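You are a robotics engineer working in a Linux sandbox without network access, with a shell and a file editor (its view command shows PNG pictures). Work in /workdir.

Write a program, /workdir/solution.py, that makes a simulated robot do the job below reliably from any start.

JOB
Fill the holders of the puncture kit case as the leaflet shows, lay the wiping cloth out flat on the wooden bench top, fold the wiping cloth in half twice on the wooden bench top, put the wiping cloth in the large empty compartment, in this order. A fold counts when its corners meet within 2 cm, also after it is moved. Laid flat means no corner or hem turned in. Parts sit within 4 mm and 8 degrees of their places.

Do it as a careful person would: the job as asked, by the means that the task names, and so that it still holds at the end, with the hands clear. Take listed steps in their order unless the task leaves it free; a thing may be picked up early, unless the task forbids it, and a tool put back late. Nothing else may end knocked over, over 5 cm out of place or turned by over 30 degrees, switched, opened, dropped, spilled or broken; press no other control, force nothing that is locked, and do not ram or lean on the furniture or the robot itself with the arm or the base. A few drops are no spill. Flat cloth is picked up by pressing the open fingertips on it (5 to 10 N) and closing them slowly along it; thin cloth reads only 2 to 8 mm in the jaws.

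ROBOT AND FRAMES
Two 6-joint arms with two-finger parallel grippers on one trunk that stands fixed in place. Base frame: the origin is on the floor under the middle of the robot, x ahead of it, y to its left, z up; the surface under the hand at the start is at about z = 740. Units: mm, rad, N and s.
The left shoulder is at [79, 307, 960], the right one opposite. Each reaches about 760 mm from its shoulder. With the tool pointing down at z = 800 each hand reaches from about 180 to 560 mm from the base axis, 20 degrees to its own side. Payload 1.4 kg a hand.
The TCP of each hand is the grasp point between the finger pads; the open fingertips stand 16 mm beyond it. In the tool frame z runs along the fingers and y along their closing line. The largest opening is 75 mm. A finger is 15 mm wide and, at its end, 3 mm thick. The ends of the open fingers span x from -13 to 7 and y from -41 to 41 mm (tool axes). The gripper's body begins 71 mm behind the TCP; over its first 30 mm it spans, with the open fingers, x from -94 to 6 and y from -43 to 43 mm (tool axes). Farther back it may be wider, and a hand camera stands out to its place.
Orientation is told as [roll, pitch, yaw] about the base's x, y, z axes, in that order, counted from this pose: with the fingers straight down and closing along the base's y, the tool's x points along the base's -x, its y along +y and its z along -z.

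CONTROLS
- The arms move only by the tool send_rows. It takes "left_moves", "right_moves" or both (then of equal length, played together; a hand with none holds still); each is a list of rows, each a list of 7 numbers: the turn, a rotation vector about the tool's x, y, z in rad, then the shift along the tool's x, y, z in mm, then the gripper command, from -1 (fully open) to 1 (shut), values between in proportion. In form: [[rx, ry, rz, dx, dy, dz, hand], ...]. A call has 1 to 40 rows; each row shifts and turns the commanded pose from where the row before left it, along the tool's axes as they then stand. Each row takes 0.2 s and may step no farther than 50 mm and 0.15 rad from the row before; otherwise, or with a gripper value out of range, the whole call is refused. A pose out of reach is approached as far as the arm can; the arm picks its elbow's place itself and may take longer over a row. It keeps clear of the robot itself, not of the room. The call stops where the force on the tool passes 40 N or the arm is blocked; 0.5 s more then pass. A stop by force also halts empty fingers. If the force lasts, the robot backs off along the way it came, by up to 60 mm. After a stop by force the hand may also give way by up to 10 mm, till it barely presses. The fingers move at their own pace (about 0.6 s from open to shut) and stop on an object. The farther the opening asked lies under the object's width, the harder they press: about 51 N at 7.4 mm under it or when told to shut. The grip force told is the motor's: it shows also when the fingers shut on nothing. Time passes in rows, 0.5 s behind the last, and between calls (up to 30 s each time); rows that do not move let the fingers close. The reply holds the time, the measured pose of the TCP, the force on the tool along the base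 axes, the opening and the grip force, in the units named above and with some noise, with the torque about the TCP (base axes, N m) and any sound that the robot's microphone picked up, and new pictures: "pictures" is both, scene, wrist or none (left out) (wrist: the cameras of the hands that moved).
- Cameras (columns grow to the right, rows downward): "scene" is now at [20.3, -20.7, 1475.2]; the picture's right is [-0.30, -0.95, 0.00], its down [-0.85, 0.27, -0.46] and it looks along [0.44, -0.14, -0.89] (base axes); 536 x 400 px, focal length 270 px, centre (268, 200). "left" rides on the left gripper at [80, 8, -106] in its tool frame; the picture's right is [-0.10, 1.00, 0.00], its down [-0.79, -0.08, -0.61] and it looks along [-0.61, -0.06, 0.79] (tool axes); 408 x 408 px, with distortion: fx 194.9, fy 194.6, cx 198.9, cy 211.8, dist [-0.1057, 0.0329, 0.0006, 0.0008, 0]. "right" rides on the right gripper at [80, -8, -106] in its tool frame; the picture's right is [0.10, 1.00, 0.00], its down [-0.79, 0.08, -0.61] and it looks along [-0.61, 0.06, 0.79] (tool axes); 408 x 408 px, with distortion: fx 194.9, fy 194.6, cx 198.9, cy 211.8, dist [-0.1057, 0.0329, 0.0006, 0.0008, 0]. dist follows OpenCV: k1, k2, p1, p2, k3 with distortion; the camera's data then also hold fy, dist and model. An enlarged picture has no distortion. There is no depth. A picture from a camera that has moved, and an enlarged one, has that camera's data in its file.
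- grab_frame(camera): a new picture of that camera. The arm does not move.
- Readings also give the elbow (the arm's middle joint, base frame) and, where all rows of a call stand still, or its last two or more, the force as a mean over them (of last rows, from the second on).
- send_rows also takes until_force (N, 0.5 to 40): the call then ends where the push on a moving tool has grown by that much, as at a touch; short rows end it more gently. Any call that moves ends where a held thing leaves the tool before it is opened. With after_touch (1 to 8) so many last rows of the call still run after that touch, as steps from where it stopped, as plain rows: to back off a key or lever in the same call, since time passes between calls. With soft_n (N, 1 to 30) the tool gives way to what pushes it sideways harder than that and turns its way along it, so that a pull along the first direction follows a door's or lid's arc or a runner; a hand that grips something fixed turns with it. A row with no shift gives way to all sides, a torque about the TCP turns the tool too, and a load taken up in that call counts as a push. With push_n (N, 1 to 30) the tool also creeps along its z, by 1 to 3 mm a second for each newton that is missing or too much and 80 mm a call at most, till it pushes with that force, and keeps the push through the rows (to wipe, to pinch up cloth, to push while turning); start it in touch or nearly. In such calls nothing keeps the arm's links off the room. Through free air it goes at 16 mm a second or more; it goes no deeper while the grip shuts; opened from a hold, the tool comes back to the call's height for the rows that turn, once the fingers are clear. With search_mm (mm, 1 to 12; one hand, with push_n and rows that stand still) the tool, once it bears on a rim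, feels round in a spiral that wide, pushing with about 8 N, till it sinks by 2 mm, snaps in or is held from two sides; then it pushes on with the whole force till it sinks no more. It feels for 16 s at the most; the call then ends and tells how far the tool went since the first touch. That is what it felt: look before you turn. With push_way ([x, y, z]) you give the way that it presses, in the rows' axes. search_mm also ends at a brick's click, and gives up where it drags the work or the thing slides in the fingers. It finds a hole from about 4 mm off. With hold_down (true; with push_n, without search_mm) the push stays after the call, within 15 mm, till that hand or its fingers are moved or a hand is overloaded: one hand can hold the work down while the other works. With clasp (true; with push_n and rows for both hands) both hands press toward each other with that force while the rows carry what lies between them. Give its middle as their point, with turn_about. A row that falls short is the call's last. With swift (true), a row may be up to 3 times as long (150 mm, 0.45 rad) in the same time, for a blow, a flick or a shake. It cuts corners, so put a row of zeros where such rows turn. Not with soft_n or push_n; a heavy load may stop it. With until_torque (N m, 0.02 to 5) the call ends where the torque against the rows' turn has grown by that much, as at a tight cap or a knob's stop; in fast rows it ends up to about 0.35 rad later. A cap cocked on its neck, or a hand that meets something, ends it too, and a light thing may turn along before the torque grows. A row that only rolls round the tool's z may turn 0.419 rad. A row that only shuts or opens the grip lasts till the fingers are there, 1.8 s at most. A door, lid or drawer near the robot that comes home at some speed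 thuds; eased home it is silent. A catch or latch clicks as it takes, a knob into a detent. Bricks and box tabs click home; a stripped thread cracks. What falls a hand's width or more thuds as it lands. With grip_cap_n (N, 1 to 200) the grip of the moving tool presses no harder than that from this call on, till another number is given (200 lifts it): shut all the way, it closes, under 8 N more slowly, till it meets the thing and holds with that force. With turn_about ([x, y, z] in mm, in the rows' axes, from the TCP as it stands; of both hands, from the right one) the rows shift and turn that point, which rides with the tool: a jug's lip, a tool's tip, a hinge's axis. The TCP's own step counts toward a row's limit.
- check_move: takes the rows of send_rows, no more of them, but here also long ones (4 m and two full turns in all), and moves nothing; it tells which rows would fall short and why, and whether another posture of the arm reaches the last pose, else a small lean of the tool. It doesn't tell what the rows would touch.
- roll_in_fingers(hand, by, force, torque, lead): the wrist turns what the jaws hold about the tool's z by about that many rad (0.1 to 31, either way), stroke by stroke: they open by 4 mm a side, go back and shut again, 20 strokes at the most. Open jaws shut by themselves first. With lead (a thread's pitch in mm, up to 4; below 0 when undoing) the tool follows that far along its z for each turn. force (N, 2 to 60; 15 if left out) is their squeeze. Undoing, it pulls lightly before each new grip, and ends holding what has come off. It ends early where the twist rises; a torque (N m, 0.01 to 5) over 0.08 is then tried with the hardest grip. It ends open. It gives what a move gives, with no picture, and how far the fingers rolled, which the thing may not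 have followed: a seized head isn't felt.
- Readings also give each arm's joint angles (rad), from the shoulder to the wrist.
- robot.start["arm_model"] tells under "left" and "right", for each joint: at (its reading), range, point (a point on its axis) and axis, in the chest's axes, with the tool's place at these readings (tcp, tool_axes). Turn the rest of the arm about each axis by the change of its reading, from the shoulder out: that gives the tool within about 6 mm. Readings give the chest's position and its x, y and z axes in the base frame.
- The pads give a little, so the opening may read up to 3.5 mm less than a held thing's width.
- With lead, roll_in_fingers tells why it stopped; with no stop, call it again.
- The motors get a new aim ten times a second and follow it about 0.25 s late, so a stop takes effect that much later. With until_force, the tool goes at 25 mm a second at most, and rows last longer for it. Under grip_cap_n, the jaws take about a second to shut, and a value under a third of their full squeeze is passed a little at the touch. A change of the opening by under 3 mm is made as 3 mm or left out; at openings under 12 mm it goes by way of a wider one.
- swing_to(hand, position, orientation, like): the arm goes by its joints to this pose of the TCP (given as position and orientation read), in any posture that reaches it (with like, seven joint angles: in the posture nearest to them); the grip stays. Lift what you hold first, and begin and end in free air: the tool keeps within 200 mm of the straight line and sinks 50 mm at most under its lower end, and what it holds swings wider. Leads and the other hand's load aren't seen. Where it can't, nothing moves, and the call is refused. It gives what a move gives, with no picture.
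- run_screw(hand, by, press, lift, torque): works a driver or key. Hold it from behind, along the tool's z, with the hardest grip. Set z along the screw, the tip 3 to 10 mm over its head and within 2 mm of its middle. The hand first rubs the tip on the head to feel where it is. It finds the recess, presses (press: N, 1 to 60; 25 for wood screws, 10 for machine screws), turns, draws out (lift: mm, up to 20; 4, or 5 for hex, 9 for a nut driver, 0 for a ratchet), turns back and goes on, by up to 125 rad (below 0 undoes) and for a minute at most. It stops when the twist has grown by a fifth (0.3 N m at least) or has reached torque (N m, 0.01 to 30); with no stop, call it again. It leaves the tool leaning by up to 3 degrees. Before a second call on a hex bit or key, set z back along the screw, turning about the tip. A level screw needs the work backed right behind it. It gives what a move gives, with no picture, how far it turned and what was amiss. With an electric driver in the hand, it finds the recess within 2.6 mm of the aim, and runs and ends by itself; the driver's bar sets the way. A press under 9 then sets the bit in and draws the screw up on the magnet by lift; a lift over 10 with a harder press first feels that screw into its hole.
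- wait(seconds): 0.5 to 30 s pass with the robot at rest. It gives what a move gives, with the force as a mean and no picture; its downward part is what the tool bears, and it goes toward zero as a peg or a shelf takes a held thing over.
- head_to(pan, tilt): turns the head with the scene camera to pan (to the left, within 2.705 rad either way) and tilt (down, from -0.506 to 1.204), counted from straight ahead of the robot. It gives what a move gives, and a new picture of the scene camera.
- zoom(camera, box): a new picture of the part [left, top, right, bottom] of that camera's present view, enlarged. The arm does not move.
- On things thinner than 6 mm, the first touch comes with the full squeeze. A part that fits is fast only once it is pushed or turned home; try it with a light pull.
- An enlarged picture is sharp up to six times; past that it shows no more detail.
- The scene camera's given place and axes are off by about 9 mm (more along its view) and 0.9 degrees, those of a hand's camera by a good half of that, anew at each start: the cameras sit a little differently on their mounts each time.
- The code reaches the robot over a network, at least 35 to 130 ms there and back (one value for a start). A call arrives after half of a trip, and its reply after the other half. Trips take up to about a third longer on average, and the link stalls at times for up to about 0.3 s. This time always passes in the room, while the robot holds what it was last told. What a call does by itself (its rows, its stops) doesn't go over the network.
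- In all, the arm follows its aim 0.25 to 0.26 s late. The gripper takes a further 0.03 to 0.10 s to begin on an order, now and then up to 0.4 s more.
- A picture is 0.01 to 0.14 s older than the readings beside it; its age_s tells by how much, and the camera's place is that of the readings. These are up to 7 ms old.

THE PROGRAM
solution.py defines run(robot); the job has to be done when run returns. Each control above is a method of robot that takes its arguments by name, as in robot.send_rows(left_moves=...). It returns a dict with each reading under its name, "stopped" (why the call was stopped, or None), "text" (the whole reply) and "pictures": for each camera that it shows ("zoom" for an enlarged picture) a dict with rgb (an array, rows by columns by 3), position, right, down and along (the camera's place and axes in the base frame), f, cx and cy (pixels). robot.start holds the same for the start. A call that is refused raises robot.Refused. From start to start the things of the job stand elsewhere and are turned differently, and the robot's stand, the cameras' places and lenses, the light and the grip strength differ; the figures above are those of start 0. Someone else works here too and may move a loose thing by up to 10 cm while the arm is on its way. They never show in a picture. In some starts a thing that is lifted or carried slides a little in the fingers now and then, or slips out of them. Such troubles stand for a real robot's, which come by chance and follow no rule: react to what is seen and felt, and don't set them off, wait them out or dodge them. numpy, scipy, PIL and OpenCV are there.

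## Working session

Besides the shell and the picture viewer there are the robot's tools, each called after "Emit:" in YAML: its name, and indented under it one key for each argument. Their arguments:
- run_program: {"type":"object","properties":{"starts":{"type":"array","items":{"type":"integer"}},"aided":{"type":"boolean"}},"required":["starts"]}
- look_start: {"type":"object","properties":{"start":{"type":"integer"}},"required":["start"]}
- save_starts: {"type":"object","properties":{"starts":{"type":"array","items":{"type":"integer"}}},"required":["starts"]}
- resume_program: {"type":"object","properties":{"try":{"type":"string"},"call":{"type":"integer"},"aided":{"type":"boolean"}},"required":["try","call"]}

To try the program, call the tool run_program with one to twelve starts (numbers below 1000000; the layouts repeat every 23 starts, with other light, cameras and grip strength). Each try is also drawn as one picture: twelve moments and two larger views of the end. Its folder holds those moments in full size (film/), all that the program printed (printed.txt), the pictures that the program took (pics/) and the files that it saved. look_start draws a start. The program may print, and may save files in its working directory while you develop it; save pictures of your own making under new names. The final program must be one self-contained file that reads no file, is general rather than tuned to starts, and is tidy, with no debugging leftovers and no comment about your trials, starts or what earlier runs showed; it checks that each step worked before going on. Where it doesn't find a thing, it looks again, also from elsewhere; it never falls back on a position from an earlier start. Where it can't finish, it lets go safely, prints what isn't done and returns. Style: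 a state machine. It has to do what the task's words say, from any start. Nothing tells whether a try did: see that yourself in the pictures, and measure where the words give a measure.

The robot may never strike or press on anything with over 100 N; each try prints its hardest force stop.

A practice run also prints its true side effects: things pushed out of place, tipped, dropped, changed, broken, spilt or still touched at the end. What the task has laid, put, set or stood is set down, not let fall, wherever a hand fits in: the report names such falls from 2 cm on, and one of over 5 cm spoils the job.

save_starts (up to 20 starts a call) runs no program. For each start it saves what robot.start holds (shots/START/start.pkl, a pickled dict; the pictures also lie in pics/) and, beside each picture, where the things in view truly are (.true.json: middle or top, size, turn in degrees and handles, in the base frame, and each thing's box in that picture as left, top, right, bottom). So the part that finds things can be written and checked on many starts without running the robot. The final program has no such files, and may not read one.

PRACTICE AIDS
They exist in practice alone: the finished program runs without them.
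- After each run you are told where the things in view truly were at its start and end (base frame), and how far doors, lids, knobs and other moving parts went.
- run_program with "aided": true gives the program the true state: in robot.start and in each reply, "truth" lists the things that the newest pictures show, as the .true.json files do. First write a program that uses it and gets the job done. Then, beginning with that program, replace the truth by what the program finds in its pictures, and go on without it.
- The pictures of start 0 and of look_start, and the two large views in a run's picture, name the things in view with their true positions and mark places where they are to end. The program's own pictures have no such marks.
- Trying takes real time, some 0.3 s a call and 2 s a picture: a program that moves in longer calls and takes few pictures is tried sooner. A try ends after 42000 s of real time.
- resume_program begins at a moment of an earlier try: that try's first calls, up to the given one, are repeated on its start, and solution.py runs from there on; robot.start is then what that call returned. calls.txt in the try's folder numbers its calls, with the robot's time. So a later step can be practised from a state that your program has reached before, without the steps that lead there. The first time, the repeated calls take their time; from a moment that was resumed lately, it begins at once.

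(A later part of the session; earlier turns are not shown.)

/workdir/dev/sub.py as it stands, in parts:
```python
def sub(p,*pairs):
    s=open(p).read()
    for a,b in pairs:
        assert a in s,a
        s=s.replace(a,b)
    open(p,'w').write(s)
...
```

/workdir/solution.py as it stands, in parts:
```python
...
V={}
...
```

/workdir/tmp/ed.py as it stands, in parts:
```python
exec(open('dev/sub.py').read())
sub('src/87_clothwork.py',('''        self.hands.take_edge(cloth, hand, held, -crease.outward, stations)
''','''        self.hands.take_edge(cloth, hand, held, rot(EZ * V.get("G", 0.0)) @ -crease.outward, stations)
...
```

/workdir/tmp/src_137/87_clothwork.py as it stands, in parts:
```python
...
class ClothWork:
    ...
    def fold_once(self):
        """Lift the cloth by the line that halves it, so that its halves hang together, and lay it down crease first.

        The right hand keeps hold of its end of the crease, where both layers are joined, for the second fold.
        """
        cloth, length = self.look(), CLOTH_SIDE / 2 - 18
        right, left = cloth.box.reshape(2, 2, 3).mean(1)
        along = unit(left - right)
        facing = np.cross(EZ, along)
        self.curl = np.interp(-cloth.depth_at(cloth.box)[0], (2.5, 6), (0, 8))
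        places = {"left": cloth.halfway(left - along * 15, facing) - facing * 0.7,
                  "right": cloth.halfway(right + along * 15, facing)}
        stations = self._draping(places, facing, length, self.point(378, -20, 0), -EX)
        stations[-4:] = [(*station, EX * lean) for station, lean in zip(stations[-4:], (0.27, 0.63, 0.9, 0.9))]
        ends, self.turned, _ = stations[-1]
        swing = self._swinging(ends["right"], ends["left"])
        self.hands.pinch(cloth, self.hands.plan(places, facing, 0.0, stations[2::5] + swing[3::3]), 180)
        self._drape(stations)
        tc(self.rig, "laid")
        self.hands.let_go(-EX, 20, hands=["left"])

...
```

```bash
cd /workdir && cat src/87*.py
```

```text
# The second fold's half circle: the turn, the rise, the slack in mm, and how far the fingers lean over the cloth.
SWING = ((0, 0.2, 0, 0), (0.3, 0.4, 6, 0), (0.9, 0.5, 10, 0), (1.57, 0.52, 11, 0.1), (2.1, 0.48, 10, 0.3),
         (2.53, 0.4, 7, 0.5), (2.83, 0.3, 4, 0.7), (3.02, 0.18, 2, 0.8), (3.1, 0.1, 0, 0.9), (np.pi, 0.02, 0, 0.9))


class ClothWork:
    """Spreads, folds and stows the cloth, on the free strip of bench beside the parts board."""

    def __init__(self, rig, board):
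        self.rig, self.hands, self.board = rig, ClothHands(rig), board
        self.y = min(0.0, apply(board, rectangle(BOARD_HALF))[:, 1].min() - CLOTH_SIDE / 2 - 35)
        self.begin(0)

    def begin(self, sense):
        """Start over. The cloth is best laid out from its near hem, or with a sense of -1 from its far one."""
        self.lays = self.stretches = self.strokes = self.pulls = 0
        self.sense = sense
        self.curl = 0.0  # how much length the corner that comes to lie on top has lost to a curl
        self.turned = 0.0  # how far the hand that holds the first crease has turned since it took it
        self.crease = -EY  # which way the second crease faces

    def point(self, x, aside, height):
        return np.array([x, self.y + aside, BENCH_Z + height])

    def look(self):
        self.rig.park(*(hand for hand in HANDS if not self.hands.holds(hand)))
        for pan, tilt in HEAD_POSES:
            covered = spot_cloth(self.rig.turn_head(pan, tilt))
            if covered is not None:
                cloth = ClothMap(self.rig.zoom_on(covered[::5], 75), covered.mean(0))
                if cloth.area > 8000:
                    trace_cloth(cloth)
                    return cloth
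        raise Setback("the cloth was not found")

    def off_board(self, points):
        """How far points are from the parts board."""
        return outside(self.board, BOARD_HALF, points).min()

    # Spreading

    def spread(self):
        """One step toward a flat cloth; True once it is flat."""
        cloth = self.look()
        if cloth.unevenness < 1.25 + 0.2 * self.strokes + 0.08 * self.lays and self.off_board(cloth.outline) > 0:
            return True
        opened = cloth.area / CLOTH_SIDE ** 2
        hems = sorted((hem for hem in cloth.hems() if hem.flaws < 4.5),
                      key=lambda h: h.flaws + (0.15 + 0.4 * self.sense) * h.outward[0] + 1.5 * h.outward[1] ** 4)[:3]
        trace("hems", [(round(h.flaws, 1), round(h.outward[0], 1)) for h in hems])
        if not (self._drag(cloth) or opened < 0.9 and self._fetch(cloth) or opened > 0.5 and self._stretch(cloth)
                or opened > 0.75 and self._smooth(cloth)
                or (opened > 0.7 or self.lays < 3 * self.pulls + 3)
                and any(self._lay(cloth, hem, opened < 0.7) for hem in hems)):
            self._pull(cloth)
        return False

    def _fetch(self, cloth):
        """Draw the cloth toward the robot by the middle of its near side."""
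        side = cloth.side_facing(-EX)
        start = at_height(cloth.hold_near(side.middle, side.outward, 24, 20), BENCH_Z)
        return start[0] > 340 and self.hands.stroke(cloth, np.linspace(start, self.point(265, -20, 0), 6))

    def _stretch(self, cloth):
        """Draw the left and the right side apart where a pleat between them is deepest; False if there is none."""
        left, right = cloth.side_facing(EY).points[::-1], cloth.side_facing(-EY).points
        options = []
        for *shares, inset in ((0.88, 0.88, 20), (0.55, 0.88, 20), (0.88, 0.55, 20), (0.5, 0.5, 20), (0, 0, 10)):
            a, b = (at_height(cloth.hold_near(side[int(share * len(side))], EX, 0, inset), BENCH_Z)
                    for side, share in zip((left, right), shares))
            lack = np.hypot(CLOTH_SIDE - 2 * inset, CLOTH_SIDE * (shares[0] - shares[1])) - np.linalg.norm(a - b)
            leftward = np.clip(self.y + 110 - a[1], 0, lack)
            options.append((lack, [a, a + unit(a - b) * (leftward + 6)], [b, b + unit(b - a) * (lack - leftward + 6)]))
        trace("CLOTH stretch", [int(p[0]) for p in options])
        self.stretches += 1
        return self.stretches < 6 and any(self.hands.stroke(cloth, *paths) for lack, *paths
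                                          in sorted(options, key=itemgetter(0), reverse=True) if 12 < lack < 150)

    def _smooth(self, cloth):
        """Draw the cloth away from its most uneven side, which then trails flat."""
        def roughness(k):
            before, side, after = (cloth.sides[(k + step) % 4] for step in (-1, 0, 1))
            drawn_in = CLOTH_SIDE - min(before.length, after.length)
            return side.sag + drawn_in + 10 * self.sense * side.outward[0] - 6 * side.turns.sum()

        side = cloth.sides[max(range(4), key=roughness) - 2]
        way = side.outward * min(75, self.off_board(side.points + side.outward * 75) + 70)
        way[0] = max(way[0], min(205 - cloth.outline[:, 0].min(), 0))
        start = side.middle - side.outward * 35
        trace("CLOTH smooth", way)
        self.strokes += 1
        return self.strokes < 4 and self.hands.stroke(cloth, [start, start + way])

    def _drag(self, cloth):
        """Slide the heap sideways past the board by its near right corner, so that the near hem trails straight."""
        inner = cloth.points[(cloth.depth[cloth.mask] > 24) & (outside(self.board, BOARD_HALF, cloth.points) > 30)]
        beyond = apply(self.board, rectangle(BOARD_HALF))[:, 0].max() + 75
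        if not len(inner) or cloth.outline[:, 1].max() < self.y + 175 or cloth.outline[:, 0].min() < beyond - 150:
            return False
        start = at_height(inner[(inner @ level(-0.7 * np.pi)).argmax()], BENCH_Z)
        path = np.linspace(start, self.point(min(start[0], 580), -135, 0), 9)
        path[2:, 0] = np.maximum(path[2:, 0], min(beyond, start[0] + 80))
        return start[1] > path[-1, 1] + 30 and self.hands.stroke(cloth, path, sight=70)

    def _pull(self, cloth):
        """Drag the cloth by one corner, so that a hem trails straight behind it."""
        way = level(np.pi * (0.25 if self.sense < 0 and self.pulls % 2 == 0 else -0.75))
        around = 50 if cloth.area < 0.3 * CLOTH_SIDE ** 2 else 16
        self.sense, self.strokes, self.pulls = 0, 0, self.pulls + 1
        for corner in sorted(cloth.corners, key=lambda k: -cloth.outline[k] @ way - 25 * min(cloth.turns[k], 1.4)):
            tip = cloth.outline[corner]
            outward = unit(tip - cloth.points[np.linalg.norm(cloth.points - tip, axis=1) < 45].mean(0))
            place = cloth.hold_near(tip, outward, 24, around)
            place[2] += (BOARD_TOP - BENCH_Z) * (self.off_board(place) < 12)
            plans = []
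            for hand in HANDS:
                trail = self._trailing(hand, place)
                grips = self.hands.plan({hand: place}, outward, 1.2, trail)
                if grips:
                    plans.append((grips[hand].cost + trail[-1][0][hand][1] / 100, grips, trail))
            if plans:
                _, grips, trail = min(plans, key=itemgetter(0))
                self.hands.pinch(cloth, grips)
                self.hands.carry(trail)
                self.hands.let_go(-EY, smooth=True)
                return
        raise Setback("no corner of the cloth is within reach")

    def _trailing(self, hand, start):
        """Stations that draw the cloth out behind a corner; where there is no run-up, it is first lifted back."""
        goal = self.point(370, -125, 0)
        goal[1] = max(goal[1], ARM_BASE[hand][1] - 540)
        path = [start + (goal - start) * share + EZ * height
                for share, height in ((0.15, 45), (0.5, 45), (1, 20), (1, 8))]
        if np.linalg.norm(goal - start) < 200:
            path[:1] = [goal + [40, 100, 200], goal + [60, 270, 280], goal + [40, 200, 120]]
        return [({hand: point}, 0.0) for point in path]

    def _lay(self, cloth, hem, doubled):
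        """Hang the cloth up by the ends of a hem and draw it out over the bench, if the hands can do that.

        A doubled cloth is pinched far from its edges, where the fingers take the top layer alone.
        """
        inset, depth, around = (50, 55, 45) if doubled else (19 if hem.flaws < 1.4 else 45, 32, 19)
        places, skews, span = {}, [], min(len(hem.points) + 20, CLOTH_SIDE)
        for hand in HANDS:
            corner, skew = hem.end_for(hand)
            outward = rot(EZ * skew) @ hem.outward
            on_hem = corner + rot(EZ * skew) @ unit(hem.middle - corner) * inset
            places[hand] = cloth.hold_near(on_hem, outward, depth, around)
            span -= abs(np.cross(places[hand] - corner, outward)[2]) + 2
            skews.append(skew)
        sense, apart = np.sign(hem.outward[0]), places["left"] - places["right"]
        trace("CLOTH lay", skews, span, np.linalg.norm(apart), hem.flaws)
        stations = self._draping(places, np.cross(unit(apart), EZ) * sense,
                                 CLOTH_SIDE - depth - 10, self.point(400 + (152 - depth) * sense, 0, 0), EX * sense,
                                 np.linalg.norm(apart) - span, 60, ((18, 24), (0, 6)))
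        if self.off_board(list(places.values())) < 30 or np.linalg.norm(places["left"] - places["right"]) < 120:
            return False
        grips = self.hands.plan(places, hem.outward, 0.0, [stations[2], stations[-2]], skews)
        if grips:
            self.lays, self.stretches, self.strokes, self.sense = self.lays + 1, 3, 0, sense
            self.hands.pinch(cloth, grips)
            self._drape(stations)
            self.hands.let_go(EX * sense, smooth=True)
        return bool(grips)

    @staticmethod
    def _draping(places, facing, length, end, onward, slack=2, slide=55, ending=((0, 8),)):
        """Stations that hang so long a cloth up from some places, turn it to face onward, and draw it out to an end."""
        start, turn = np.mean(list(places.values()), 0), wrap(heading(onward) - heading(facing))
        top = end - onward * (length + slide) + EZ * (length + 30)
        rising = [(start + EZ * length * 0.5, 0), (at_height((2 * start + top) / 3, top[2]), turn / 3), (top, turn)]
        slope = [(-length * rest - slide * lag, length * rest + 8)
                 for rest, lag in ((1, 0.85), (0.85, 0.4), (0.5, 0.15), (0.15, 0))]
        sinking = [(end + onward * ahead + EZ * height, turn) for ahead, height in (*slope, *ending)]
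        offsets = {hand: place - start - unit(place - start) * slack / 2 for hand, place in places.items()}
        return [({hand: middle + rot(EZ * turned) @ offset for hand, offset in offsets.items()}, turned)
                for middle, turned in rising + sinking]

    def _drape(self, stations):
        self.hands.carry(stations[:3])
        self.rig.robot.wait(seconds=1.0)
        trace_hang(self.rig)
        self.hands.carry(stations[3:])

    # Folding

    def fold_once(self):
        """Lift the cloth by the line that halves it, so that its halves hang together, and lay it down crease first.

        The right hand keeps hold of its end of the crease, where both layers are joined, for the second fold.
        """
        cloth, length = self.look(), CLOTH_SIDE / 2 - 18
        right, left = cloth.box.reshape(2, 2, 3).mean(1)
        along = unit(left - right)
        facing = np.cross(EZ, along)
        self.curl = np.interp(-cloth.depth_at(cloth.box)[0], (2.5, 6), (0, 8))
        places = {"left": cloth.halfway(left - along * V.get("il", 15), facing) - facing * V.get("el", 1.5),
                  "right": cloth.halfway(right + along * V.get("ir", 15), facing) - facing * V.get("er", 0)}
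        stations = self._draping(places, facing, length, self.point(378, -20, 0), -EX)
        stations[-4:] = [(*station, EX * lean) for station, lean in zip(stations[-4:], (0.27, 0.63, 0.9, 0.9))]
        ends, self.turned, _ = stations[-1]
        swing = self._swinging(ends["right"], ends["left"])
        self.hands.pinch(cloth, self.hands.plan(places, facing, 0.0, stations[2::5] + swing[3::3]), 180)
        self._drape(stations)
        tc(self.rig, "laid")
        self.hands.let_go(-EX, 20, hands=["left"])

    def fold_twice(self):
        """Swing the right end of the crease round onto its left end."""
        cloth, hand = self.look(), "right"
        left, right = cloth.side_facing(-EX).ends
        along = unit(cloth.box[2] - cloth.box[1])
        inward = np.cross(along, EZ)
        if not self.hands.holds(hand):
            self.turned = 0.0
            swing = self._swinging(right, left)
            self.hands.take_edge(cloth, hand, right + along * 20 + inward * 18, inward, swing[3::3])
        start = at_height(apply(self.rig.at(hand), TIPS), left[2])
        end = left - along * (V.get("short", 7.5) - self.curl) + inward * V.get("in2", 16) + EZ * 10
        trace_swing(self, cloth, start)
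        self.hands.carry(self._swinging(start, end)[:6], 80)
        self.rig.robot.wait(seconds=0.5)
        trace_wide(self.rig, hand)
        shift = cloth.shift_in(self.rig.look(hand), left, 55)
        self.hands.carry(self._swinging(start, end + (0 if shift is None else shift))[6:], 60)
        trace_views(self.rig, "down")
        self.hands.let_go(-inward, 20)

    def _swinging(self, start, end):
        """Stations on a half circle that leans over the open side, so that the free corners trail into place."""
        stations = []
        for turn, rise, slack, sway in SWING:
            outward = level(heading(start - end) + turn)
            way = (outward * np.cos(rise) + EZ * np.sin(rise)) * (np.linalg.norm(end - start) / 2 - slack)
            lean = outward * rise + np.cross(outward, EZ) * sway
            stations.append(({"right": (start + end) / 2 + way}, self.turned + turn, lean))
        return stations

    # Stowing

    @staticmethod
    def _compartment(case):
        """The middle of the compartment's floor, with its x axis pointing away from the robot."""
        return pose(rot(EZ * heading(case[:3, 0] * np.sign(case[0, 0]))), apply(case, [COMPARTMENT_X, 0, CASE_FLOOR]))

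    def stow(self):
        """Draw the folded cloth by its closed corner over the case's wall and into the compartment."""
        cloth, hand, frame = self.look(), "right", self._compartment(self.rig.calibration.case())
        crease = cloth.side_facing(self.crease)
        facing = unit(crease.outward - crease.along)
        held = cloth.box[(cloth.box @ facing).argmax()] - facing * 25
        off_wall = np.abs(apply(inverse(frame), np.linspace(held, held + facing * 38, 5))).max(1) - COMPARTMENT_HALF - 2
        if np.abs(off_wall).min() < 14:
            raise Setback("the case's wall leaves no room to take the cloth's corner")
        held[2] += CASE_FLOOR * (off_wall[0] < 0)
        stations = self._towing(hand, held, facing, frame)
        self.hands.take_edge(cloth, hand, held, -facing, stations)
        in_hand = crease.outward @ self.rig.at(hand)[:3, :3]
        try:
            trace_tow(self, stations)
            self.hands.carry(stations, 80)
            self.hands.carry([({hand: self._clearing(hand, frame) + EZ * 8}, stations[-1][1])], 50)
            trace_towed(self, 13)
        finally:
            self.crease = self.rig.at(hand)[:3, :3] @ in_hand
        self.hands.let_go(0 * EX, 30)

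    @staticmethod
    def _towing(hand, start, facing, frame):
        """Stations on a curve over the wall. The hand turns with the trailing cloth, and at last onto the diagonal."""
        end, diagonal = apply(frame, [-48, -53, 0]), heading(frame[:3, 0]) - 0.75 * np.pi
        run = min(np.linalg.norm(end - start) / 2, 200)
        gate, bend = (end - level(diagonal + V.get("W", 0.17)) * run * share for share in (1, 1.3))
        path = [(1 - t) ** 2 * start + 2 * t * (1 - t) * bend + t ** 2 * gate for t in np.linspace(0, 1, 61)]
        path += list(np.linspace(gate, end, 61)[1:])
        tail, stations = start - facing * 95, []
        for step, point in enumerate(path):
            tail = point - unit(point - tail) * 95
            yaw = np.interp(step, (70, 110), (heading(point - tail), diagonal - V.get("Y", 0.05)))
            height = min(np.interp(step, (0, 40, 60, 100, 120), (12, 25, 50, 45, 12)), 12 + run / 2)
            stations.append(({hand: point + EZ * height}, wrap(yaw - heading(facing))))
        return stations[10::10]

    def _clearing(self, hand, frame):
        """Where the held corner has to go on to, for the corners that trail behind it to come clear of the walls."""
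        points = self._lying(self.rig.zoom_on(frame[:3, 3], 160), frame)
        if points is None:
            raise Setback("the cloth has not come into the compartment")
        held, last = apply(inverse(frame) @ self.rig.at(hand), TIPS) * [1, 1, 0], points[points.sum(1).argmax()]
        pull = np.interp(last.max() - COMPARTMENT_HALF, (-16, 4), (3, 25))
        trace("CLOTH clear %d %d; %d %d; %d" % (*held[:2], *last[:2], pull))
        return apply(frame, np.maximum(held + unit(held - last) * pull, 22 - COMPARTMENT_HALF))

    @staticmethod
    def _lying(view, frame):
        """The points that the cloth covers in a view, in the compartment's frame; None if it does not reach in."""
        cloth = ClothMap(view, frame[:3, 3], 220, frame[2, 3] + 14)
        points = apply(inverse(frame), cloth.points) * [1, 1, 0]
        trace_lying(cloth, points)
        return points if (np.abs(points).max(1) < 70).sum() > 1500 else None

    def overhang(self, view, case):
        """How far the cloth still trails over the walls, or None if it is not in the compartment at all.

        Its leading corners may lean on the walls ahead of it.
        """
        points = self._lying(view, self._compartment(case))
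        return None if points is None else max(points.max(), -points.min() - 25) - COMPARTMENT_HALF
```

```bash
cd /workdir && python3 - <<'EOF'
exec(open('dev/sub.py').read())
sub('src/87_clothwork.py',
 ('facing) - facing * V.get("er", 0)}', 'facing) + facing * (2.5 + self.curl / 3)}'),
 ('along * V.get("ir", 15)', 'along * 15'),
 ('along * V.get("il", 15)', 'along * 15'),
 ('V.get("el", 1.5)', 'V.get("el", 1.7)'))
EOF
python3 dev/release.py && python3 dev/lint.py; cp solution.py tmp/solution_141.py; sed -n '/def fold_once/,/def fold_twice/p' solution.py
```

```text
2893 lines
unused ['_', '__init__']
pinch unused set() missing {'PRESS'}
long 0 trailing []
    def fold_once(self):
        """Lift the cloth by the line that halves it, so that its halves hang together, and lay it down crease first.

        The right hand keeps hold of its end of the crease, where both layers are joined, for the second fold.
        """
        cloth, length = self.look(), CLOTH_SIDE / 2 - 18
        right, left = cloth.box.reshape(2, 2, 3).mean(1)
        along = unit(left - right)
        facing = np.cross(EZ, along)
        self.curl = np.interp(-cloth.depth_at(cloth.box)[0], (2.5, 6), (0, 8))
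        places = {"left": cloth.halfway(left - along * 15, facing) - facing * 1.7,
                  "right": cloth.halfway(right + along * 15, facing) + facing * (2.5 + self.curl / 3)}
        stations = self._draping(places, facing, length, self.point(378, -20, 0), -EX)
        stations[-4:] = [(*station, EX * lean) for station, lean in zip(stations[-4:], (0.27, 0.63, 0.9, 0.9))]
        ends, self.turned, _ = stations[-1]
        swing = self._swinging(ends["right"], ends["left"])
        self.hands.pinch(cloth, self.hands.plan(places, facing, 0.0, stations[2::5] + swing[3::3]), 180)
        self._drape(stations)
        self.hands.let_go(-EX, 20, hands=["left"])

    def fold_twice(self):
    def fold_once(self):
        self.cloth.fold_once()
        return self.inspect

    def fold_twice(self):
```

Emit:
run_program:
  starts: [208,209,210,211,212,213,214,215,216,217,229,244]

```text
start 208: the program ran to its end; ended at 972 s after 628 calls; force stops 0; side effects: none; picture: runs/141_start208/film.png
truly, at the start (base frame, mm): puncture kit case middle [389.0, -122.0, 751.0], turned 118.0 degrees; tyre lever middle [337.0, 268.0, 755.0], turned -74.0 degrees; tyre lever middle [330.0, 153.0, 755.0], turned -90.0 degrees; gas cartridge middle [330.0, 197.0, 760.0], turned -90.0 degrees; gas cartridge middle [330.0, 107.0, 760.0], turned -90.0 degrees; patch tin middle [200.0, 114.0, 760.0], turned -90.0 degrees; spoke key middle [200.0, 184.0, 757.0], turned -90.0 degrees; glue bottle middle [225.0, 242.0, 775.0], turned -52.0 degrees; wiping cloth middle [610.0, 237.0, 761.0], its own corners [[646.0, 266.0, 741.0], [678.0, 196.0, 741.0], [530.0, 184.0, 741.0], [574.0, 355.0, 741.0]], 32% lying open; wooden bench top top [540.0,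 -250.0, 740.0], turned -90.0 degrees; large empty compartment top [304.0, -167.0, 744.0], turned 118.0 degrees; puncture parts board middle [270.0, 175.0, 746.0], turned -90.0 degrees
truly, at the end (base frame, mm): puncture kit case middle [387.0, -124.0, 751.0], turned 119.0 degrees; tyre lever middle [454.0, -111.0, 750.0], turned 119.0 degrees; tyre lever middle [476.0, -151.0, 750.0], turned 119.0 degrees; gas cartridge middle [409.0, -32.0, 755.0], turned 118.0 degrees; gas cartridge middle [431.0, -72.0, 755.0], turned 119.0 degrees; patch tin middle [554.0, -101.0, 755.0], turned -179.0 degrees; spoke key middle [520.0, -39.0, 752.0], turned -152.0 degrees; glue bottle middle [492.0, 12.0, 770.0], turned 178.0 degrees; wiping cloth middle [307.0, -167.0, 748.0], its own corners [[333.0, -83.0, 746.0], [327.0, -80.0, 757.0], [336.0, -81.0, 760.0], [333.0, -84.0, 745.0]], 27% lying open; wooden bench top top [540.0, -250.0, 740.0], turned -90.0 degrees; large empty compartment top [303.0, -171.0, 744.0], turned 119.0 degrees; puncture parts board middle [270.0, 175.0, 746.0], turned -90.0 degrees
The kit is packed.

start 209: the program ran to its end; ended at 901 s after 594 calls; force stops 0; side effects: none; picture: runs/141_start209/film.png
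truly, at the start (base frame, mm): puncture kit case middle [339.0, -52.0, 751.0], turned -91.0 degrees; tyre lever middle [395.0, 105.0, 755.0], turned -90.0 degrees; tyre lever middle [330.0, 153.0, 755.0], turned -90.0 degrees; gas cartridge middle [330.0, 197.0, 760.0], turned -90.0 degrees; gas cartridge middle [284.0, 100.0, 760.0], turned -61.0 degrees; patch tin middle [349.0, 258.0, 760.0], turned -45.0 degrees; spoke key middle [248.0, 238.0, 757.0], turned 10.0 degrees; glue bottle middle [182.0, 129.0, 775.0], turned -170.0 degrees; wiping cloth middle [555.0, 296.0, 757.0], its own corners [[578.0, 324.0, 744.0], [626.0, 273.0, 741.0], [494.0, 244.0, 741.0], [462.0, 387.0, 739.0]], 27% lying open; wooden bench top top [540.0, -250.0, 740.0], turned -90.0 degrees; large empty compartment top [435.0, -54.0, 744.0], turned -91.0 degrees; puncture parts board middle [270.0, 175.0, 746.0], turned -90.0 degrees
truly, at the end (base frame, mm): puncture kit case middle [348.0, -52.0, 751.0], turned -90.0 degrees; tyre lever middle [283.0, -30.0, 750.0], turned -89.0 degrees; tyre lever middle [282.0, 16.0, 750.0], turned -90.0 degrees; gas cartridge middle [282.0, -76.0, 755.0], turned -90.0 degrees; gas cartridge middle [283.0, -122.0, 755.0], turned -90.0 degrees; patch tin middle [189.0, 7.0, 755.0], turned -104.0 degrees; spoke key middle [189.0, -62.0, 752.0], turned -35.0 degrees; glue bottle middle [191.0, -122.0, 770.0], turned -179.0 degrees; wiping cloth middle [440.0, -48.0, 748.0], its own corners [[491.0, 24.0, 747.0], [494.0, 24.0, 755.0], [498.0, 23.0, 758.0], [493.0, 23.0, 745.0]], 26% lying open; wooden bench top top [540.0, -250.0, 740.0], turned -90.0 degrees; large empty compartment top [444.0, -51.0, 744.0], turned -90.0 degrees; puncture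 parts board middle [270.0, 175.0, 746.0], turned -90.0 degrees
The kit is packed.

start 210: the program ran to its end; ended at 734 s after 494 calls; force stops 0; side effects: none; picture: runs/141_start210/film.png
truly, at the start (base frame, mm): puncture kit case middle [405.0, 43.0, 751.0], turned -99.0 degrees; tyre lever middle [410.0, 389.0, 755.0], turned -95.0 degrees; tyre lever middle [403.0, 299.0, 755.0], turned -95.0 degrees; gas cartridge middle [254.0, 332.0, 760.0], turned -10.0 degrees; gas cartridge middle [399.0, 253.0, 760.0], turned -95.0 degrees; patch tin middle [306.0, 260.0, 760.0], turned -108.0 degrees; spoke key middle [314.0, 348.0, 757.0], turned -84.0 degrees; glue bottle middle [325.0, 407.0, 775.0], turned 8.0 degrees; wiping cloth middle [566.0, 362.0, 757.0], its own corners [[594.0, 386.0, 741.0], [639.0, 339.0, 741.0], [472.0, 297.0, 741.0], [508.0, 484.0, 741.0]], 31% lying open; wooden bench top top [590.0, -100.0, 740.0], turned -90.0 degrees; large empty compartment top [500.0, 28.0, 744.0], turned -99.0 degrees; puncture parts board middle [345.0, 326.0, 746.0], turned -95.0 degrees
truly, at the end (base frame, mm): puncture kit case middle [422.0, 33.0, 751.0], turned -101.0 degrees; tyre lever middle [362.0, 69.0, 750.0], turned -101.0 degrees; tyre lever middle [369.0, 113.0, 750.0], turned -102.0 degrees; gas cartridge middle [343.0, -22.0, 755.0], turned -101.0 degrees; gas cartridge middle [354.0, 25.0, 755.0], turned -101.0 degrees; patch tin middle [278.0, 124.0, 755.0], turned -136.0 degrees; spoke key middle [265.0, 55.0, 752.0], turned -144.0 degrees; glue bottle middle [253.0, -2.0, 770.0], turned -73.0 degrees; wiping cloth middle [519.0, 8.0, 748.0], its own corners [[592.0, 62.0, 747.0], [593.0, 65.0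, 748.0], [593.0, 59.0, 751.0], [592.0, 59.0, 745.0]], 26% lying open; wooden bench top top [590.0, -100.0, 740.0], turned -90.0 degrees; large empty compartment top [516.0, 14.0, 744.0], turned -101.0 degrees; puncture parts board middle [345.0, 326.0, 746.0], turned -95.0 degrees
The kit is packed.

start 211: the program ran to its end; ended at 790 s after 510 calls; force stops 0; side effects: none; picture: runs/141_start211/film.png
truly, at the start (base frame, mm): puncture kit case middle [402.0, 99.0, 751.0], turned -89.0 degrees; tyre lever middle [377.0, 389.0, 755.0], turned -91.0 degrees; tyre lever middle [375.0, 299.0, 755.0], turned -91.0 degrees; gas cartridge middle [295.0, 396.0, 760.0], turned 173.0 degrees; gas cartridge middle [374.0, 252.0, 760.0], turned -91.0 degrees; patch tin middle [244.0, 263.0, 760.0], turned -91.0 degrees; spoke key middle [245.0, 333.0, 757.0], turned -91.0 degrees; glue bottle middle [247.0, 392.0, 775.0], turned -91.0 degrees; wiping cloth middle [573.0, 433.0, 753.0], its own corners [[617.0, 457.0, 744.0], [635.0, 392.0, 741.0], [452.0, 383.0, 741.0], [500.0, 545.0, 722.0]], 32% lying open; wooden bench top top [590.0, -100.0, 740.0], turned -90.0 degrees; large empty compartment top [498.0, 101.0, 744.0], turned -89.0 degrees; puncture parts board middle [315.0, 322.0, 746.0], turned -91.0 degrees
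truly, at the end (base frame, mm): puncture kit case middle [404.0, 93.0, 751.0], turned -88.0 degrees; tyre lever middle [337.0, 160.0, 750.0], turned -90.0 degrees; tyre lever middle [338.0, 115.0, 750.0], turned -89.0 degrees; gas cartridge middle [339.0, 23.0, 755.0], turned -88.0 degrees; gas cartridge middle [340.0, 69.0, 755.0], turned -88.0 degrees; patch tin middle [244.0, 149.0, 755.0], turned -115.0 degrees; spoke key middle [246.0, 79.0, 752.0], turned -150.0 degrees; glue bottle middle [247.0, 20.0, 770.0], turned -173.0 degrees; wiping cloth middle [511.0, 95.0, 748.0], its own corners [[566.0, 168.0, 748.0], [570.0, 165.0, 755.0], [571.0, 162.0, 755.0], [566.0, 167.0, 745.0]], 26% lying open; wooden bench top top [590.0, -100.0, 740.0], turned -90.0 degrees; large empty compartment top [500.0, 96.0, 744.0], turned -88.0 degrees; puncture parts board middle [315.0, 322.0, 746.0], turned -91.0 degrees
The kit is packed.

start 212: the program ran to its end; ended at 890 s after 585 calls; force stops 0; side effects: none; picture: runs/141_start212/film.png
truly, at the start (base frame, mm): puncture kit case middle [438.0, -147.0, 751.0], turned -87.0 degrees; tyre lever middle [327.0, 201.0, 755.0], turned -78.0 degrees; tyre lever middle [369.0, 103.0, 755.0], turned -94.0 degrees; gas cartridge middle [371.0, 147.0, 760.0], turned -94.0 degrees; gas cartridge middle [366.0, 57.0, 760.0], turned -94.0 degrees; patch tin middle [254.0, 51.0, 760.0], turned -81.0 degrees; spoke key middle [264.0, 117.0, 757.0], turned 52.0 degrees; glue bottle middle [227.0, 219.0, 775.0], turned 13.0 degrees; wiping cloth middle [609.0, 244.0, 756.0], its own corners [[634.0, 284.0, 741.0], [673.0, 223.0, 741.0], [537.0, 170.0, 741.0], [514.0, 338.0, 734.0]], 28% lying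 open; wooden bench top top [590.0, -300.0, 740.0], turned -90.0 degrees; large empty compartment top [533.0, -142.0, 744.0], turned -87.0 degrees; puncture parts board middle [310.0, 129.0, 746.0], turned -94.0 degrees
truly, at the end (base frame, mm): puncture kit case middle [438.0, -151.0, 751.0], turned -87.0 degrees; tyre lever middle [371.0, -130.0, 750.0], turned -87.0 degrees; tyre lever middle [370.0, -85.0, 750.0], turned -87.0 degrees; gas cartridge middle [374.0, -176.0, 755.0], turned -87.0 degrees; gas cartridge middle [376.0, -224.0, 755.0], turned -87.0 degrees; patch tin middle [277.0, -98.0, 755.0], turned -93.0 degrees; spoke key middle [281.0, -167.0, 752.0], turned 18.0 degrees; glue bottle middle [283.0, -226.0, 770.0], turned 77.0 degrees; wiping cloth middle [538.0, -150.0, 748.0], its own corners [[589.0, -74.0, 747.0], [587.0, -73.0, 755.0], [590.0, -74.0, 755.0], [589.0, -75.0, 745.0]], 26% lying open; wooden bench top top [590.0, -300.0, 740.0], turned -90.0 degrees; large empty compartment top [534.0, -146.0, 744.0], turned -87.0 degrees; puncture parts board middle [310.0, 129.0, 746.0], turned -94.0 degrees
Setback in place: a move was stopped: stopped in row 7 (right hand): the held thing left the tool; the commanded pose is now the measured one
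The kit is packed.

start 213: the program ran to its end; ended at 959 s after 670 calls; force stops 0; side effects: none; picture: runs/141_start213/film.png
truly, at the start (base frame, mm): puncture kit case middle [453.0, -196.0, 751.0], turned -105.0 degrees; tyre lever middle [475.0, 170.0, 754.0], turned -110.0 degrees; tyre lever middle [439.0, 48.0, 755.0], turned -89.0 degrees; gas cartridge middle [438.0, 92.0, 760.0], turned -89.0 degrees; gas cartridge middle [484.0, -6.0, 760.0], turned -105.0 degrees; patch tin middle [310.0, 6.0, 760.0], turned -89.0 degrees; spoke key middle [308.0, 76.0, 757.0], turned -89.0 degrees; glue bottle middle [342.0, 152.0, 775.0], turned -35.0 degrees; wiping cloth middle [689.0, 132.0, 756.0], its own corners [[745.0, 161.0, 741.0], [758.0, 89.0, 741.0], [627.0, 53.0, 743.0], [675.0, 258.0, 741.0]], 32% lying open; wooden bench top top [640.0, -350.0, 740.0], turned -90.0 degrees; large empty compartment top [546.0, -220.0, 744.0], turned -105.0 degrees; torch middle [489.0, 644.0, 970.0], turned 1.0 degrees; puncture parts board middle [378.0, 69.0, 746.0], turned -89.0 degrees
truly, at the end (base frame, mm): puncture kit case middle [454.0, -197.0, 751.0], turned -104.0 degrees; tyre lever middle [409.0, -113.0, 750.0], turned -104.0 degrees; tyre lever middle [395.0, -157.0, 750.0], turned -104.0 degrees; gas cartridge middle [372.0, -248.0, 755.0], turned -104.0 degrees; gas cartridge middle [383.0, -202.0, 755.0], turned -104.0 degrees; patch tin middle [315.0, -98.0, 755.0], turned -97.0 degrees; spoke key middle [298.0, -167.0, 752.0], turned -117.0 degrees; glue bottle middle [284.0, -224.0, 770.0], turned 164.0 degrees; wiping cloth middle [559.0, -230.0, 748.0], its own corners [[638.0, -181.0, 747.0], [638.0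, -184.0, 754.0], [640.0, -188.0, 755.0], [637.0, -184.0, 745.0]], 26% lying open; wooden bench top top [640.0, -350.0, 740.0], turned -90.0 degrees; large empty compartment top [547.0, -221.0, 744.0], turned -104.0 degrees
Setback in place: the tyre lever does not sit in its holder
Setback in place: the tyre lever does not sit in its holder
The kit is packed.

start 214: the program ran to its end; ended at 932 s after 604 calls; force stops 0; side effects: none; picture: runs/141_start214/film.png
truly, at the start (base frame, mm): puncture kit case middle [450.0, -86.0, 751.0], turned -94.0 degrees; tyre lever middle [369.0, 239.0, 755.0], turned -90.0 degrees; tyre lever middle [370.0, 149.0, 755.0], turned -90.0 degrees; gas cartridge middle [370.0, 193.0, 760.0], turned -90.0 degrees; gas cartridge middle [370.0, 103.0, 760.0], turned -90.0 degrees; patch tin middle [240.0, 110.0, 760.0], turned -90.0 degrees; spoke key middle [240.0, 180.0, 757.0], turned -90.0 degrees; glue bottle middle [265.0, 233.0, 775.0], turned 167.0 degrees; wiping cloth middle [622.0, 235.0, 752.0], its own corners [[654.0, 244.0, 743.0], [671.0, 186.0, 741.0], [503.0, 199.0, 743.0], [598.0, 364.0, 742.0]], 33% lying open; wooden bench top top [590.0, -250.0, 740.0], turned -90.0 degrees; large empty compartment top [546.0, -92.0, 744.0], turned -94.0 degrees; puncture parts board middle [310.0, 171.0, 746.0], turned -90.0 degrees
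truly, at the end (base frame, mm): puncture kit case middle [454.0, -91.0, 751.0], turned -95.0 degrees; tyre lever middle [390.0, -63.0, 750.0], turned -95.0 degrees; tyre lever middle [395.0, -17.0, 750.0], turned -95.0 degrees; gas cartridge middle [383.0, -155.0, 755.0], turned -95.0 degrees; gas cartridge middle [386.0, -107.0, 755.0], turned -95.0 degrees; patch tin middle [302.0, -15.0, 755.0], turned -79.0 degrees; spoke key middle [295.0, -86.0, 752.0], turned -130.0 degrees; glue bottle middle [291.0, -145.0, 770.0], turned -174.0 degrees; wiping cloth middle [558.0, -106.0, 748.0], its own corners [[621.0, -39.0, 747.0], [630.0, -49.0, 751.0], [631.0, -48.0, 753.0], [627.0, -52.0, 745.0]], 26% lying open; wooden bench top top [590.0, -250.0, 740.0], turned -90.0 degrees; large empty compartment top [549.0, -100.0, 744.0], turned -95.0 degrees; puncture parts board middle [310.0, 171.0, 746.0], turned -90.0 degrees
Setback in place: the patch tin does not sit in its holder
The kit is packed.

start 215: the program ran to its end; ended at 798 s after 535 calls; force stops 0; side effects: none; picture: runs/141_start215/film.png
truly, at the start (base frame, mm): puncture kit case middle [418.0, -48.0, 751.0], turned -79.0 degrees; tyre lever middle [362.0, 328.0, 752.0], turned 75.0 degrees; tyre lever middle [356.0, 201.0, 755.0], turned -89.0 degrees; gas cartridge middle [355.0, 245.0, 760.0], turned -89.0 degrees; gas cartridge middle [357.0, 155.0, 760.0], turned -89.0 degrees; patch tin middle [227.0, 160.0, 760.0], turned -89.0 degrees; spoke key middle [253.0, 217.0, 757.0], turned 157.0 degrees; glue bottle middle [225.0, 289.0, 775.0], turned -89.0 degrees; wiping cloth middle [631.0, 326.0, 756.0], its own corners [[668.0, 349.0, 741.0], [681.0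, 277.0, 741.0], [528.0, 265.0, 742.0], [602.0, 439.0, 705.0]], 33% lying open; wooden bench top top [590.0, -200.0, 740.0], turned -90.0 degrees; large empty compartment top [512.0, -29.0, 744.0], turned -79.0 degrees; puncture parts board middle [296.0, 222.0, 746.0], turned -89.0 degrees
truly, at the end (base frame, mm): puncture kit case middle [411.0, -60.0, 751.0], turned -77.0 degrees; tyre lever middle [341.0, -54.0, 750.0], turned -77.0 degrees; tyre lever middle [330.0, -9.0, 750.0], turned -77.0 degrees; gas cartridge middle [350.0, -97.0, 755.0], turned 104.0 degrees; gas cartridge middle [361.0, -142.0, 755.0], turned -75.0 degrees; patch tin middle [243.0, -37.0, 755.0], turned -104.0 degrees; spoke key middle [259.0, -105.0, 752.0], turned 110.0 degrees; glue bottle middle [272.0, -163.0, 770.0], turned -44.0 degrees; wiping cloth middle [506.0, -45.0, 748.0], its own corners [[536.0, 43.0, 748.0], [537.0, 40.0, 755.0], [540.0, 39.0, 756.0], [537.0, 43.0, 745.0]], 26% lying open; wooden bench top top [590.0, -200.0, 740.0], turned -90.0 degrees; large empty compartment top [505.0, -39.0, 744.0], turned -77.0 degrees; puncture parts board middle [296.0, 222.0, 746.0], turned -89.0 degrees
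The kit is packed.

start 216: the program ran to its end; ended at 979 s after 642 calls; force stops 0; side effects: none; picture: runs/141_start216/film.png
truly, at the start (base frame, mm): puncture kit case middle [404.0, -262.0, 751.0], turned -75.0 degrees; tyre lever middle [338.0, 110.0, 755.0], turned -113.0 degrees; tyre lever middle [380.0, 3.0, 755.0], turned -90.0 degrees; gas cartridge middle [520.0, 53.0, 751.0], turned -37.0 degrees; gas cartridge middle [355.0, -43.0, 760.0], turned 90.0 degrees; patch tin middle [266.0, -28.0, 760.0], turned -91.0 degrees; spoke key middle [451.0, -41.0, 755.0], turned -16.0 degrees; glue bottle middle [238.0, 167.0, 753.0], turned 0.0 degrees; wiping cloth middle [643.0, 116.0, 757.0], its own corners [[665.0, 154.0, 741.0], [726.0, 106.0, 741.0], [583.0, 24.0, 742.0], [556.0, 221.0, 741.0]], 31% lying open; large empty compartment top [497.0, -237.0, 744.0], turned -75.0 degrees; torch middle [439.0, 594.0, 970.0], turned 1.0 degrees; puncture parts board middle [320.0, 25.0, 746.0], turned -90.0 degrees
truly, at the end (base frame, mm): puncture kit case middle [408.0, -272.0, 751.0], turned -74.0 degrees; tyre lever middle [338.0, -268.0, 750.0], turned -75.0 degrees; tyre lever middle [324.0, -224.0, 750.0], turned -74.0 degrees; gas cartridge middle [352.0, -312.0, 755.0], turned 106.0 degrees; gas cartridge middle [364.0, -356.0, 755.0], turned -74.0 degrees; patch tin middle [239.0, -257.0, 755.0], turned -132.0 degrees; spoke key middle [259.0, -324.0, 752.0], turned -89.0 degrees; glue bottle middle [275.0, -380.0, 770.0], turned 92.0 degrees; wiping cloth middle [515.0, -254.0, 748.0], its own corners [[563.0, -175.0, 747.0], [564.0, -173.0, 748.0], [567.0, -176.0, 750.0], [564.0, -177.0, 745.0]], 26%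 lying open; wooden bench top top [590.0, -400.0, 740.0], turned -90.0 degrees; large empty compartment top [500.0, -246.0, 744.0], turned -74.0 degrees; torch middle [439.0, 594.0, 970.0], turned 1.0 degrees
The kit is packed.

start 217: the program ran to its end; ended at 923 s after 601 calls; force stops 0; side effects: none; picture: runs/141_start217/film.png
truly, at the start (base frame, mm): puncture kit case middle [348.0, -202.0, 751.0], turned 79.0 degrees; tyre lever middle [309.0, 177.0, 754.0], turned -63.0 degrees; tyre lever middle [321.0, 52.0, 755.0], turned -96.0 degrees; gas cartridge middle [326.0, 95.0, 760.0], turned -96.0 degrees; gas cartridge middle [316.0, 6.0, 760.0], turned -96.0 degrees; patch tin middle [188.0, 27.0, 760.0], turned -96.0 degrees; spoke key middle [212.0, 110.0, 757.0], turned 169.0 degrees; glue bottle middle [182.0, 177.0, 775.0], turned 125.0 degrees; wiping cloth middle [583.0, 184.0, 760.0], its own corners [[623.0, 199.0, 741.0], [648.0, 104.0, 741.0], [474.0, 149.0, 743.0], [558.0, 297.0, 716.0]], 27% lying open; wooden bench top top [540.0, -350.0, 740.0], turned -90.0 degrees; large empty compartment top [254.0, -184.0, 744.0], turned 79.0 degrees; puncture parts board middle [264.0, 80.0, 746.0], turned -96.0 degrees
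truly, at the end (base frame, mm): puncture kit case middle [354.0, -203.0, 751.0], turned 78.0 degrees; tyre lever middle [402.0, -283.0, 750.0], turned 77.0 degrees; tyre lever middle [412.0, -238.0, 750.0], turned 77.0 degrees; gas cartridge middle [422.0, -195.0, 755.0], turned 78.0 degrees; gas cartridge middle [432.0, -148.0, 755.0], turned -102.0 degrees; patch tin middle [494.0, -297.0, 755.0], turned -59.0 degrees; spoke key middle [509.0, -228.0, 752.0], turned -154.0 degrees; glue bottle middle [523.0, -171.0, 770.0], turned -162.0 degrees; wiping cloth middle [265.0, -183.0, 748.0], its own corners [[336.0, -127.0, 747.0], [337.0, -124.0, 749.0], [339.0, -126.0, 750.0], [338.0, -128.0, 745.0]], 26% lying open; wooden bench top top [540.0, -350.0, 740.0], turned -90.0 degrees; large empty compartment top [260.0, -182.0, 744.0], turned 78.0 degrees; torch middle [389.0, 644.0, 970.0], turned 1.0 degrees; puncture parts board middle [264.0, 80.0, 746.0], turned -96.0 degrees
Setback in place: the tyre lever does not sit in its holder
The kit is packed.

start 229: the program ran to its end; ended at 814 s after 536 calls; force stops 0; side effects: none; picture: runs/141_start229/film.png
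truly, at the start (base frame, mm): puncture kit case middle [432.0, 53.0, 751.0], turned -95.0 degrees; tyre lever middle [376.0, 385.0, 755.0], turned -91.0 degrees; tyre lever middle [374.0, 295.0, 755.0], turned -91.0 degrees; gas cartridge middle [375.0, 338.0, 760.0], turned -91.0 degrees; gas cartridge middle [373.0, 248.0, 760.0], turned -91.0 degrees; patch tin middle [268.0, 251.0, 760.0], turned -46.0 degrees; spoke key middle [236.0, 325.0, 757.0], turned -61.0 degrees; glue bottle middle [286.0, 395.0, 775.0], turned -111.0 degrees; wiping cloth middle [595.0, 408.0, 756.0], its own corners [[633.0, 449.0, 741.0], [672.0, 394.0, 741.0], [527.0, 317.0, 741.0], [534.0, 515.0, 741.0]], 30% lying open; wooden bench top top [590.0, -100.0, 740.0], turned -90.0 degrees; large empty compartment top [528.0, 44.0, 744.0], turned -95.0 degrees; puncture parts board middle [314.0, 318.0, 746.0], turned -91.0 degrees
truly, at the end (base frame, mm): puncture kit case middle [429.0, 50.0, 751.0], turned -95.0 degrees; tyre lever middle [365.0, 79.0, 750.0], turned -95.0 degrees; tyre lever middle [370.0, 124.0, 750.0], turned -95.0 degrees; gas cartridge middle [356.0, -11.0, 755.0], turned -94.0 degrees; gas cartridge middle [360.0, 35.0, 755.0], turned -95.0 degrees; patch tin middle [275.0, 125.0, 755.0], turned -68.0 degrees; spoke key middle [270.0, 55.0, 752.0], turned -104.0 degrees; glue bottle middle [265.0, -4.0, 770.0], turned -158.0 degrees; wiping cloth middle [522.0, 39.0, 748.0], its own corners [[587.0, 104.0, 747.0], [586.0, 107.0, 753.0], [587.0, 105.0, 754.0], [586.0, 101.0, 745.0]], 26% lying open; wooden bench top top [590.0, -100.0, 740.0], turned -90.0 degrees; large empty compartment top [524.0, 42.0, 744.0], turned -95.0 degrees; puncture parts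 board middle [315.0, 317.0, 746.0], turned -91.0 degrees
Setback in place: a move was stopped: stopped in row 5 (left hand): the held thing left the tool; the commanded pose is now the measured one
Setback in spread: the cloth is not where it was seen
The kit is packed.

start 244: the program ran to its end; ended at 959 s after 639 calls; force stops 0; side effects: none; picture: runs/141_start244/film.png
truly, at the start (base frame, mm): puncture kit case middle [474.0, -106.0, 751.0], turned -79.0 degrees; tyre lever middle [464.0, 243.0, 755.0], turned -94.0 degrees; tyre lever middle [458.0, 154.0, 755.0], turned -94.0 degrees; gas cartridge middle [427.0, 200.0, 760.0], turned 79.0 degrees; gas cartridge middle [455.0, 108.0, 760.0], turned -94.0 degrees; patch tin middle [362.0, 126.0, 760.0], turned 83.0 degrees; spoke key middle [330.0, 193.0, 757.0], turned -94.0 degrees; glue bottle middle [318.0, 270.0, 775.0], turned 12.0 degrees; wiping cloth middle [653.0, 198.0, 759.0], its own corners [[687.0, 237.0, 744.0], [715.0, 177.0, 741.0], [569.0, 144.0, 741.0], [565.0, 292.0, 741.0]], 27% lying open; wooden bench top top [640.0, -250.0, 740.0], turned -90.0 degrees; large empty compartment top [568.0, -87.0, 744.0], turned -79.0 degrees; torch middle [489.0, 744.0, 970.0], turned 1.0 degrees; puncture parts board middle [399.0, 179.0, 746.0], turned -94.0 degrees
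truly, at the end (base frame, mm): puncture kit case middle [456.0, -107.0, 751.0], turned -78.0 degrees; tyre lever middle [376.0, -55.0, 750.0], turned -78.0 degrees; tyre lever middle [386.0, -100.0, 750.0], turned -78.0 degrees; gas cartridge middle [405.0, -188.0, 755.0], turned -76.0 degrees; gas cartridge middle [396.0, -142.0, 755.0], turned -78.0 degrees; patch tin middle [288.0, -81.0, 755.0], turned 39.0 degrees; spoke key middle [304.0, -150.0, 752.0], turned 129.0 degrees; glue bottle middle [317.0, -207.0, 770.0], turned -6.0 degrees; wiping cloth middle [561.0, -90.0, 748.0], its own corners [[610.0, -13.0, 747.0], [605.0, -19.0, 760.0], [612.0, -18.0, 765.0], [610.0, -12.0, 745.0]], 26% lying open; wooden bench top top [640.0, -250.0, 740.0], turned -90.0 degrees; large empty compartment top [550.0, -87.0, 744.0], turned -78.0 degrees; puncture parts board middle [399.0, 179.0, 746.0], turned -94.0 degrees
The kit is packed.
```

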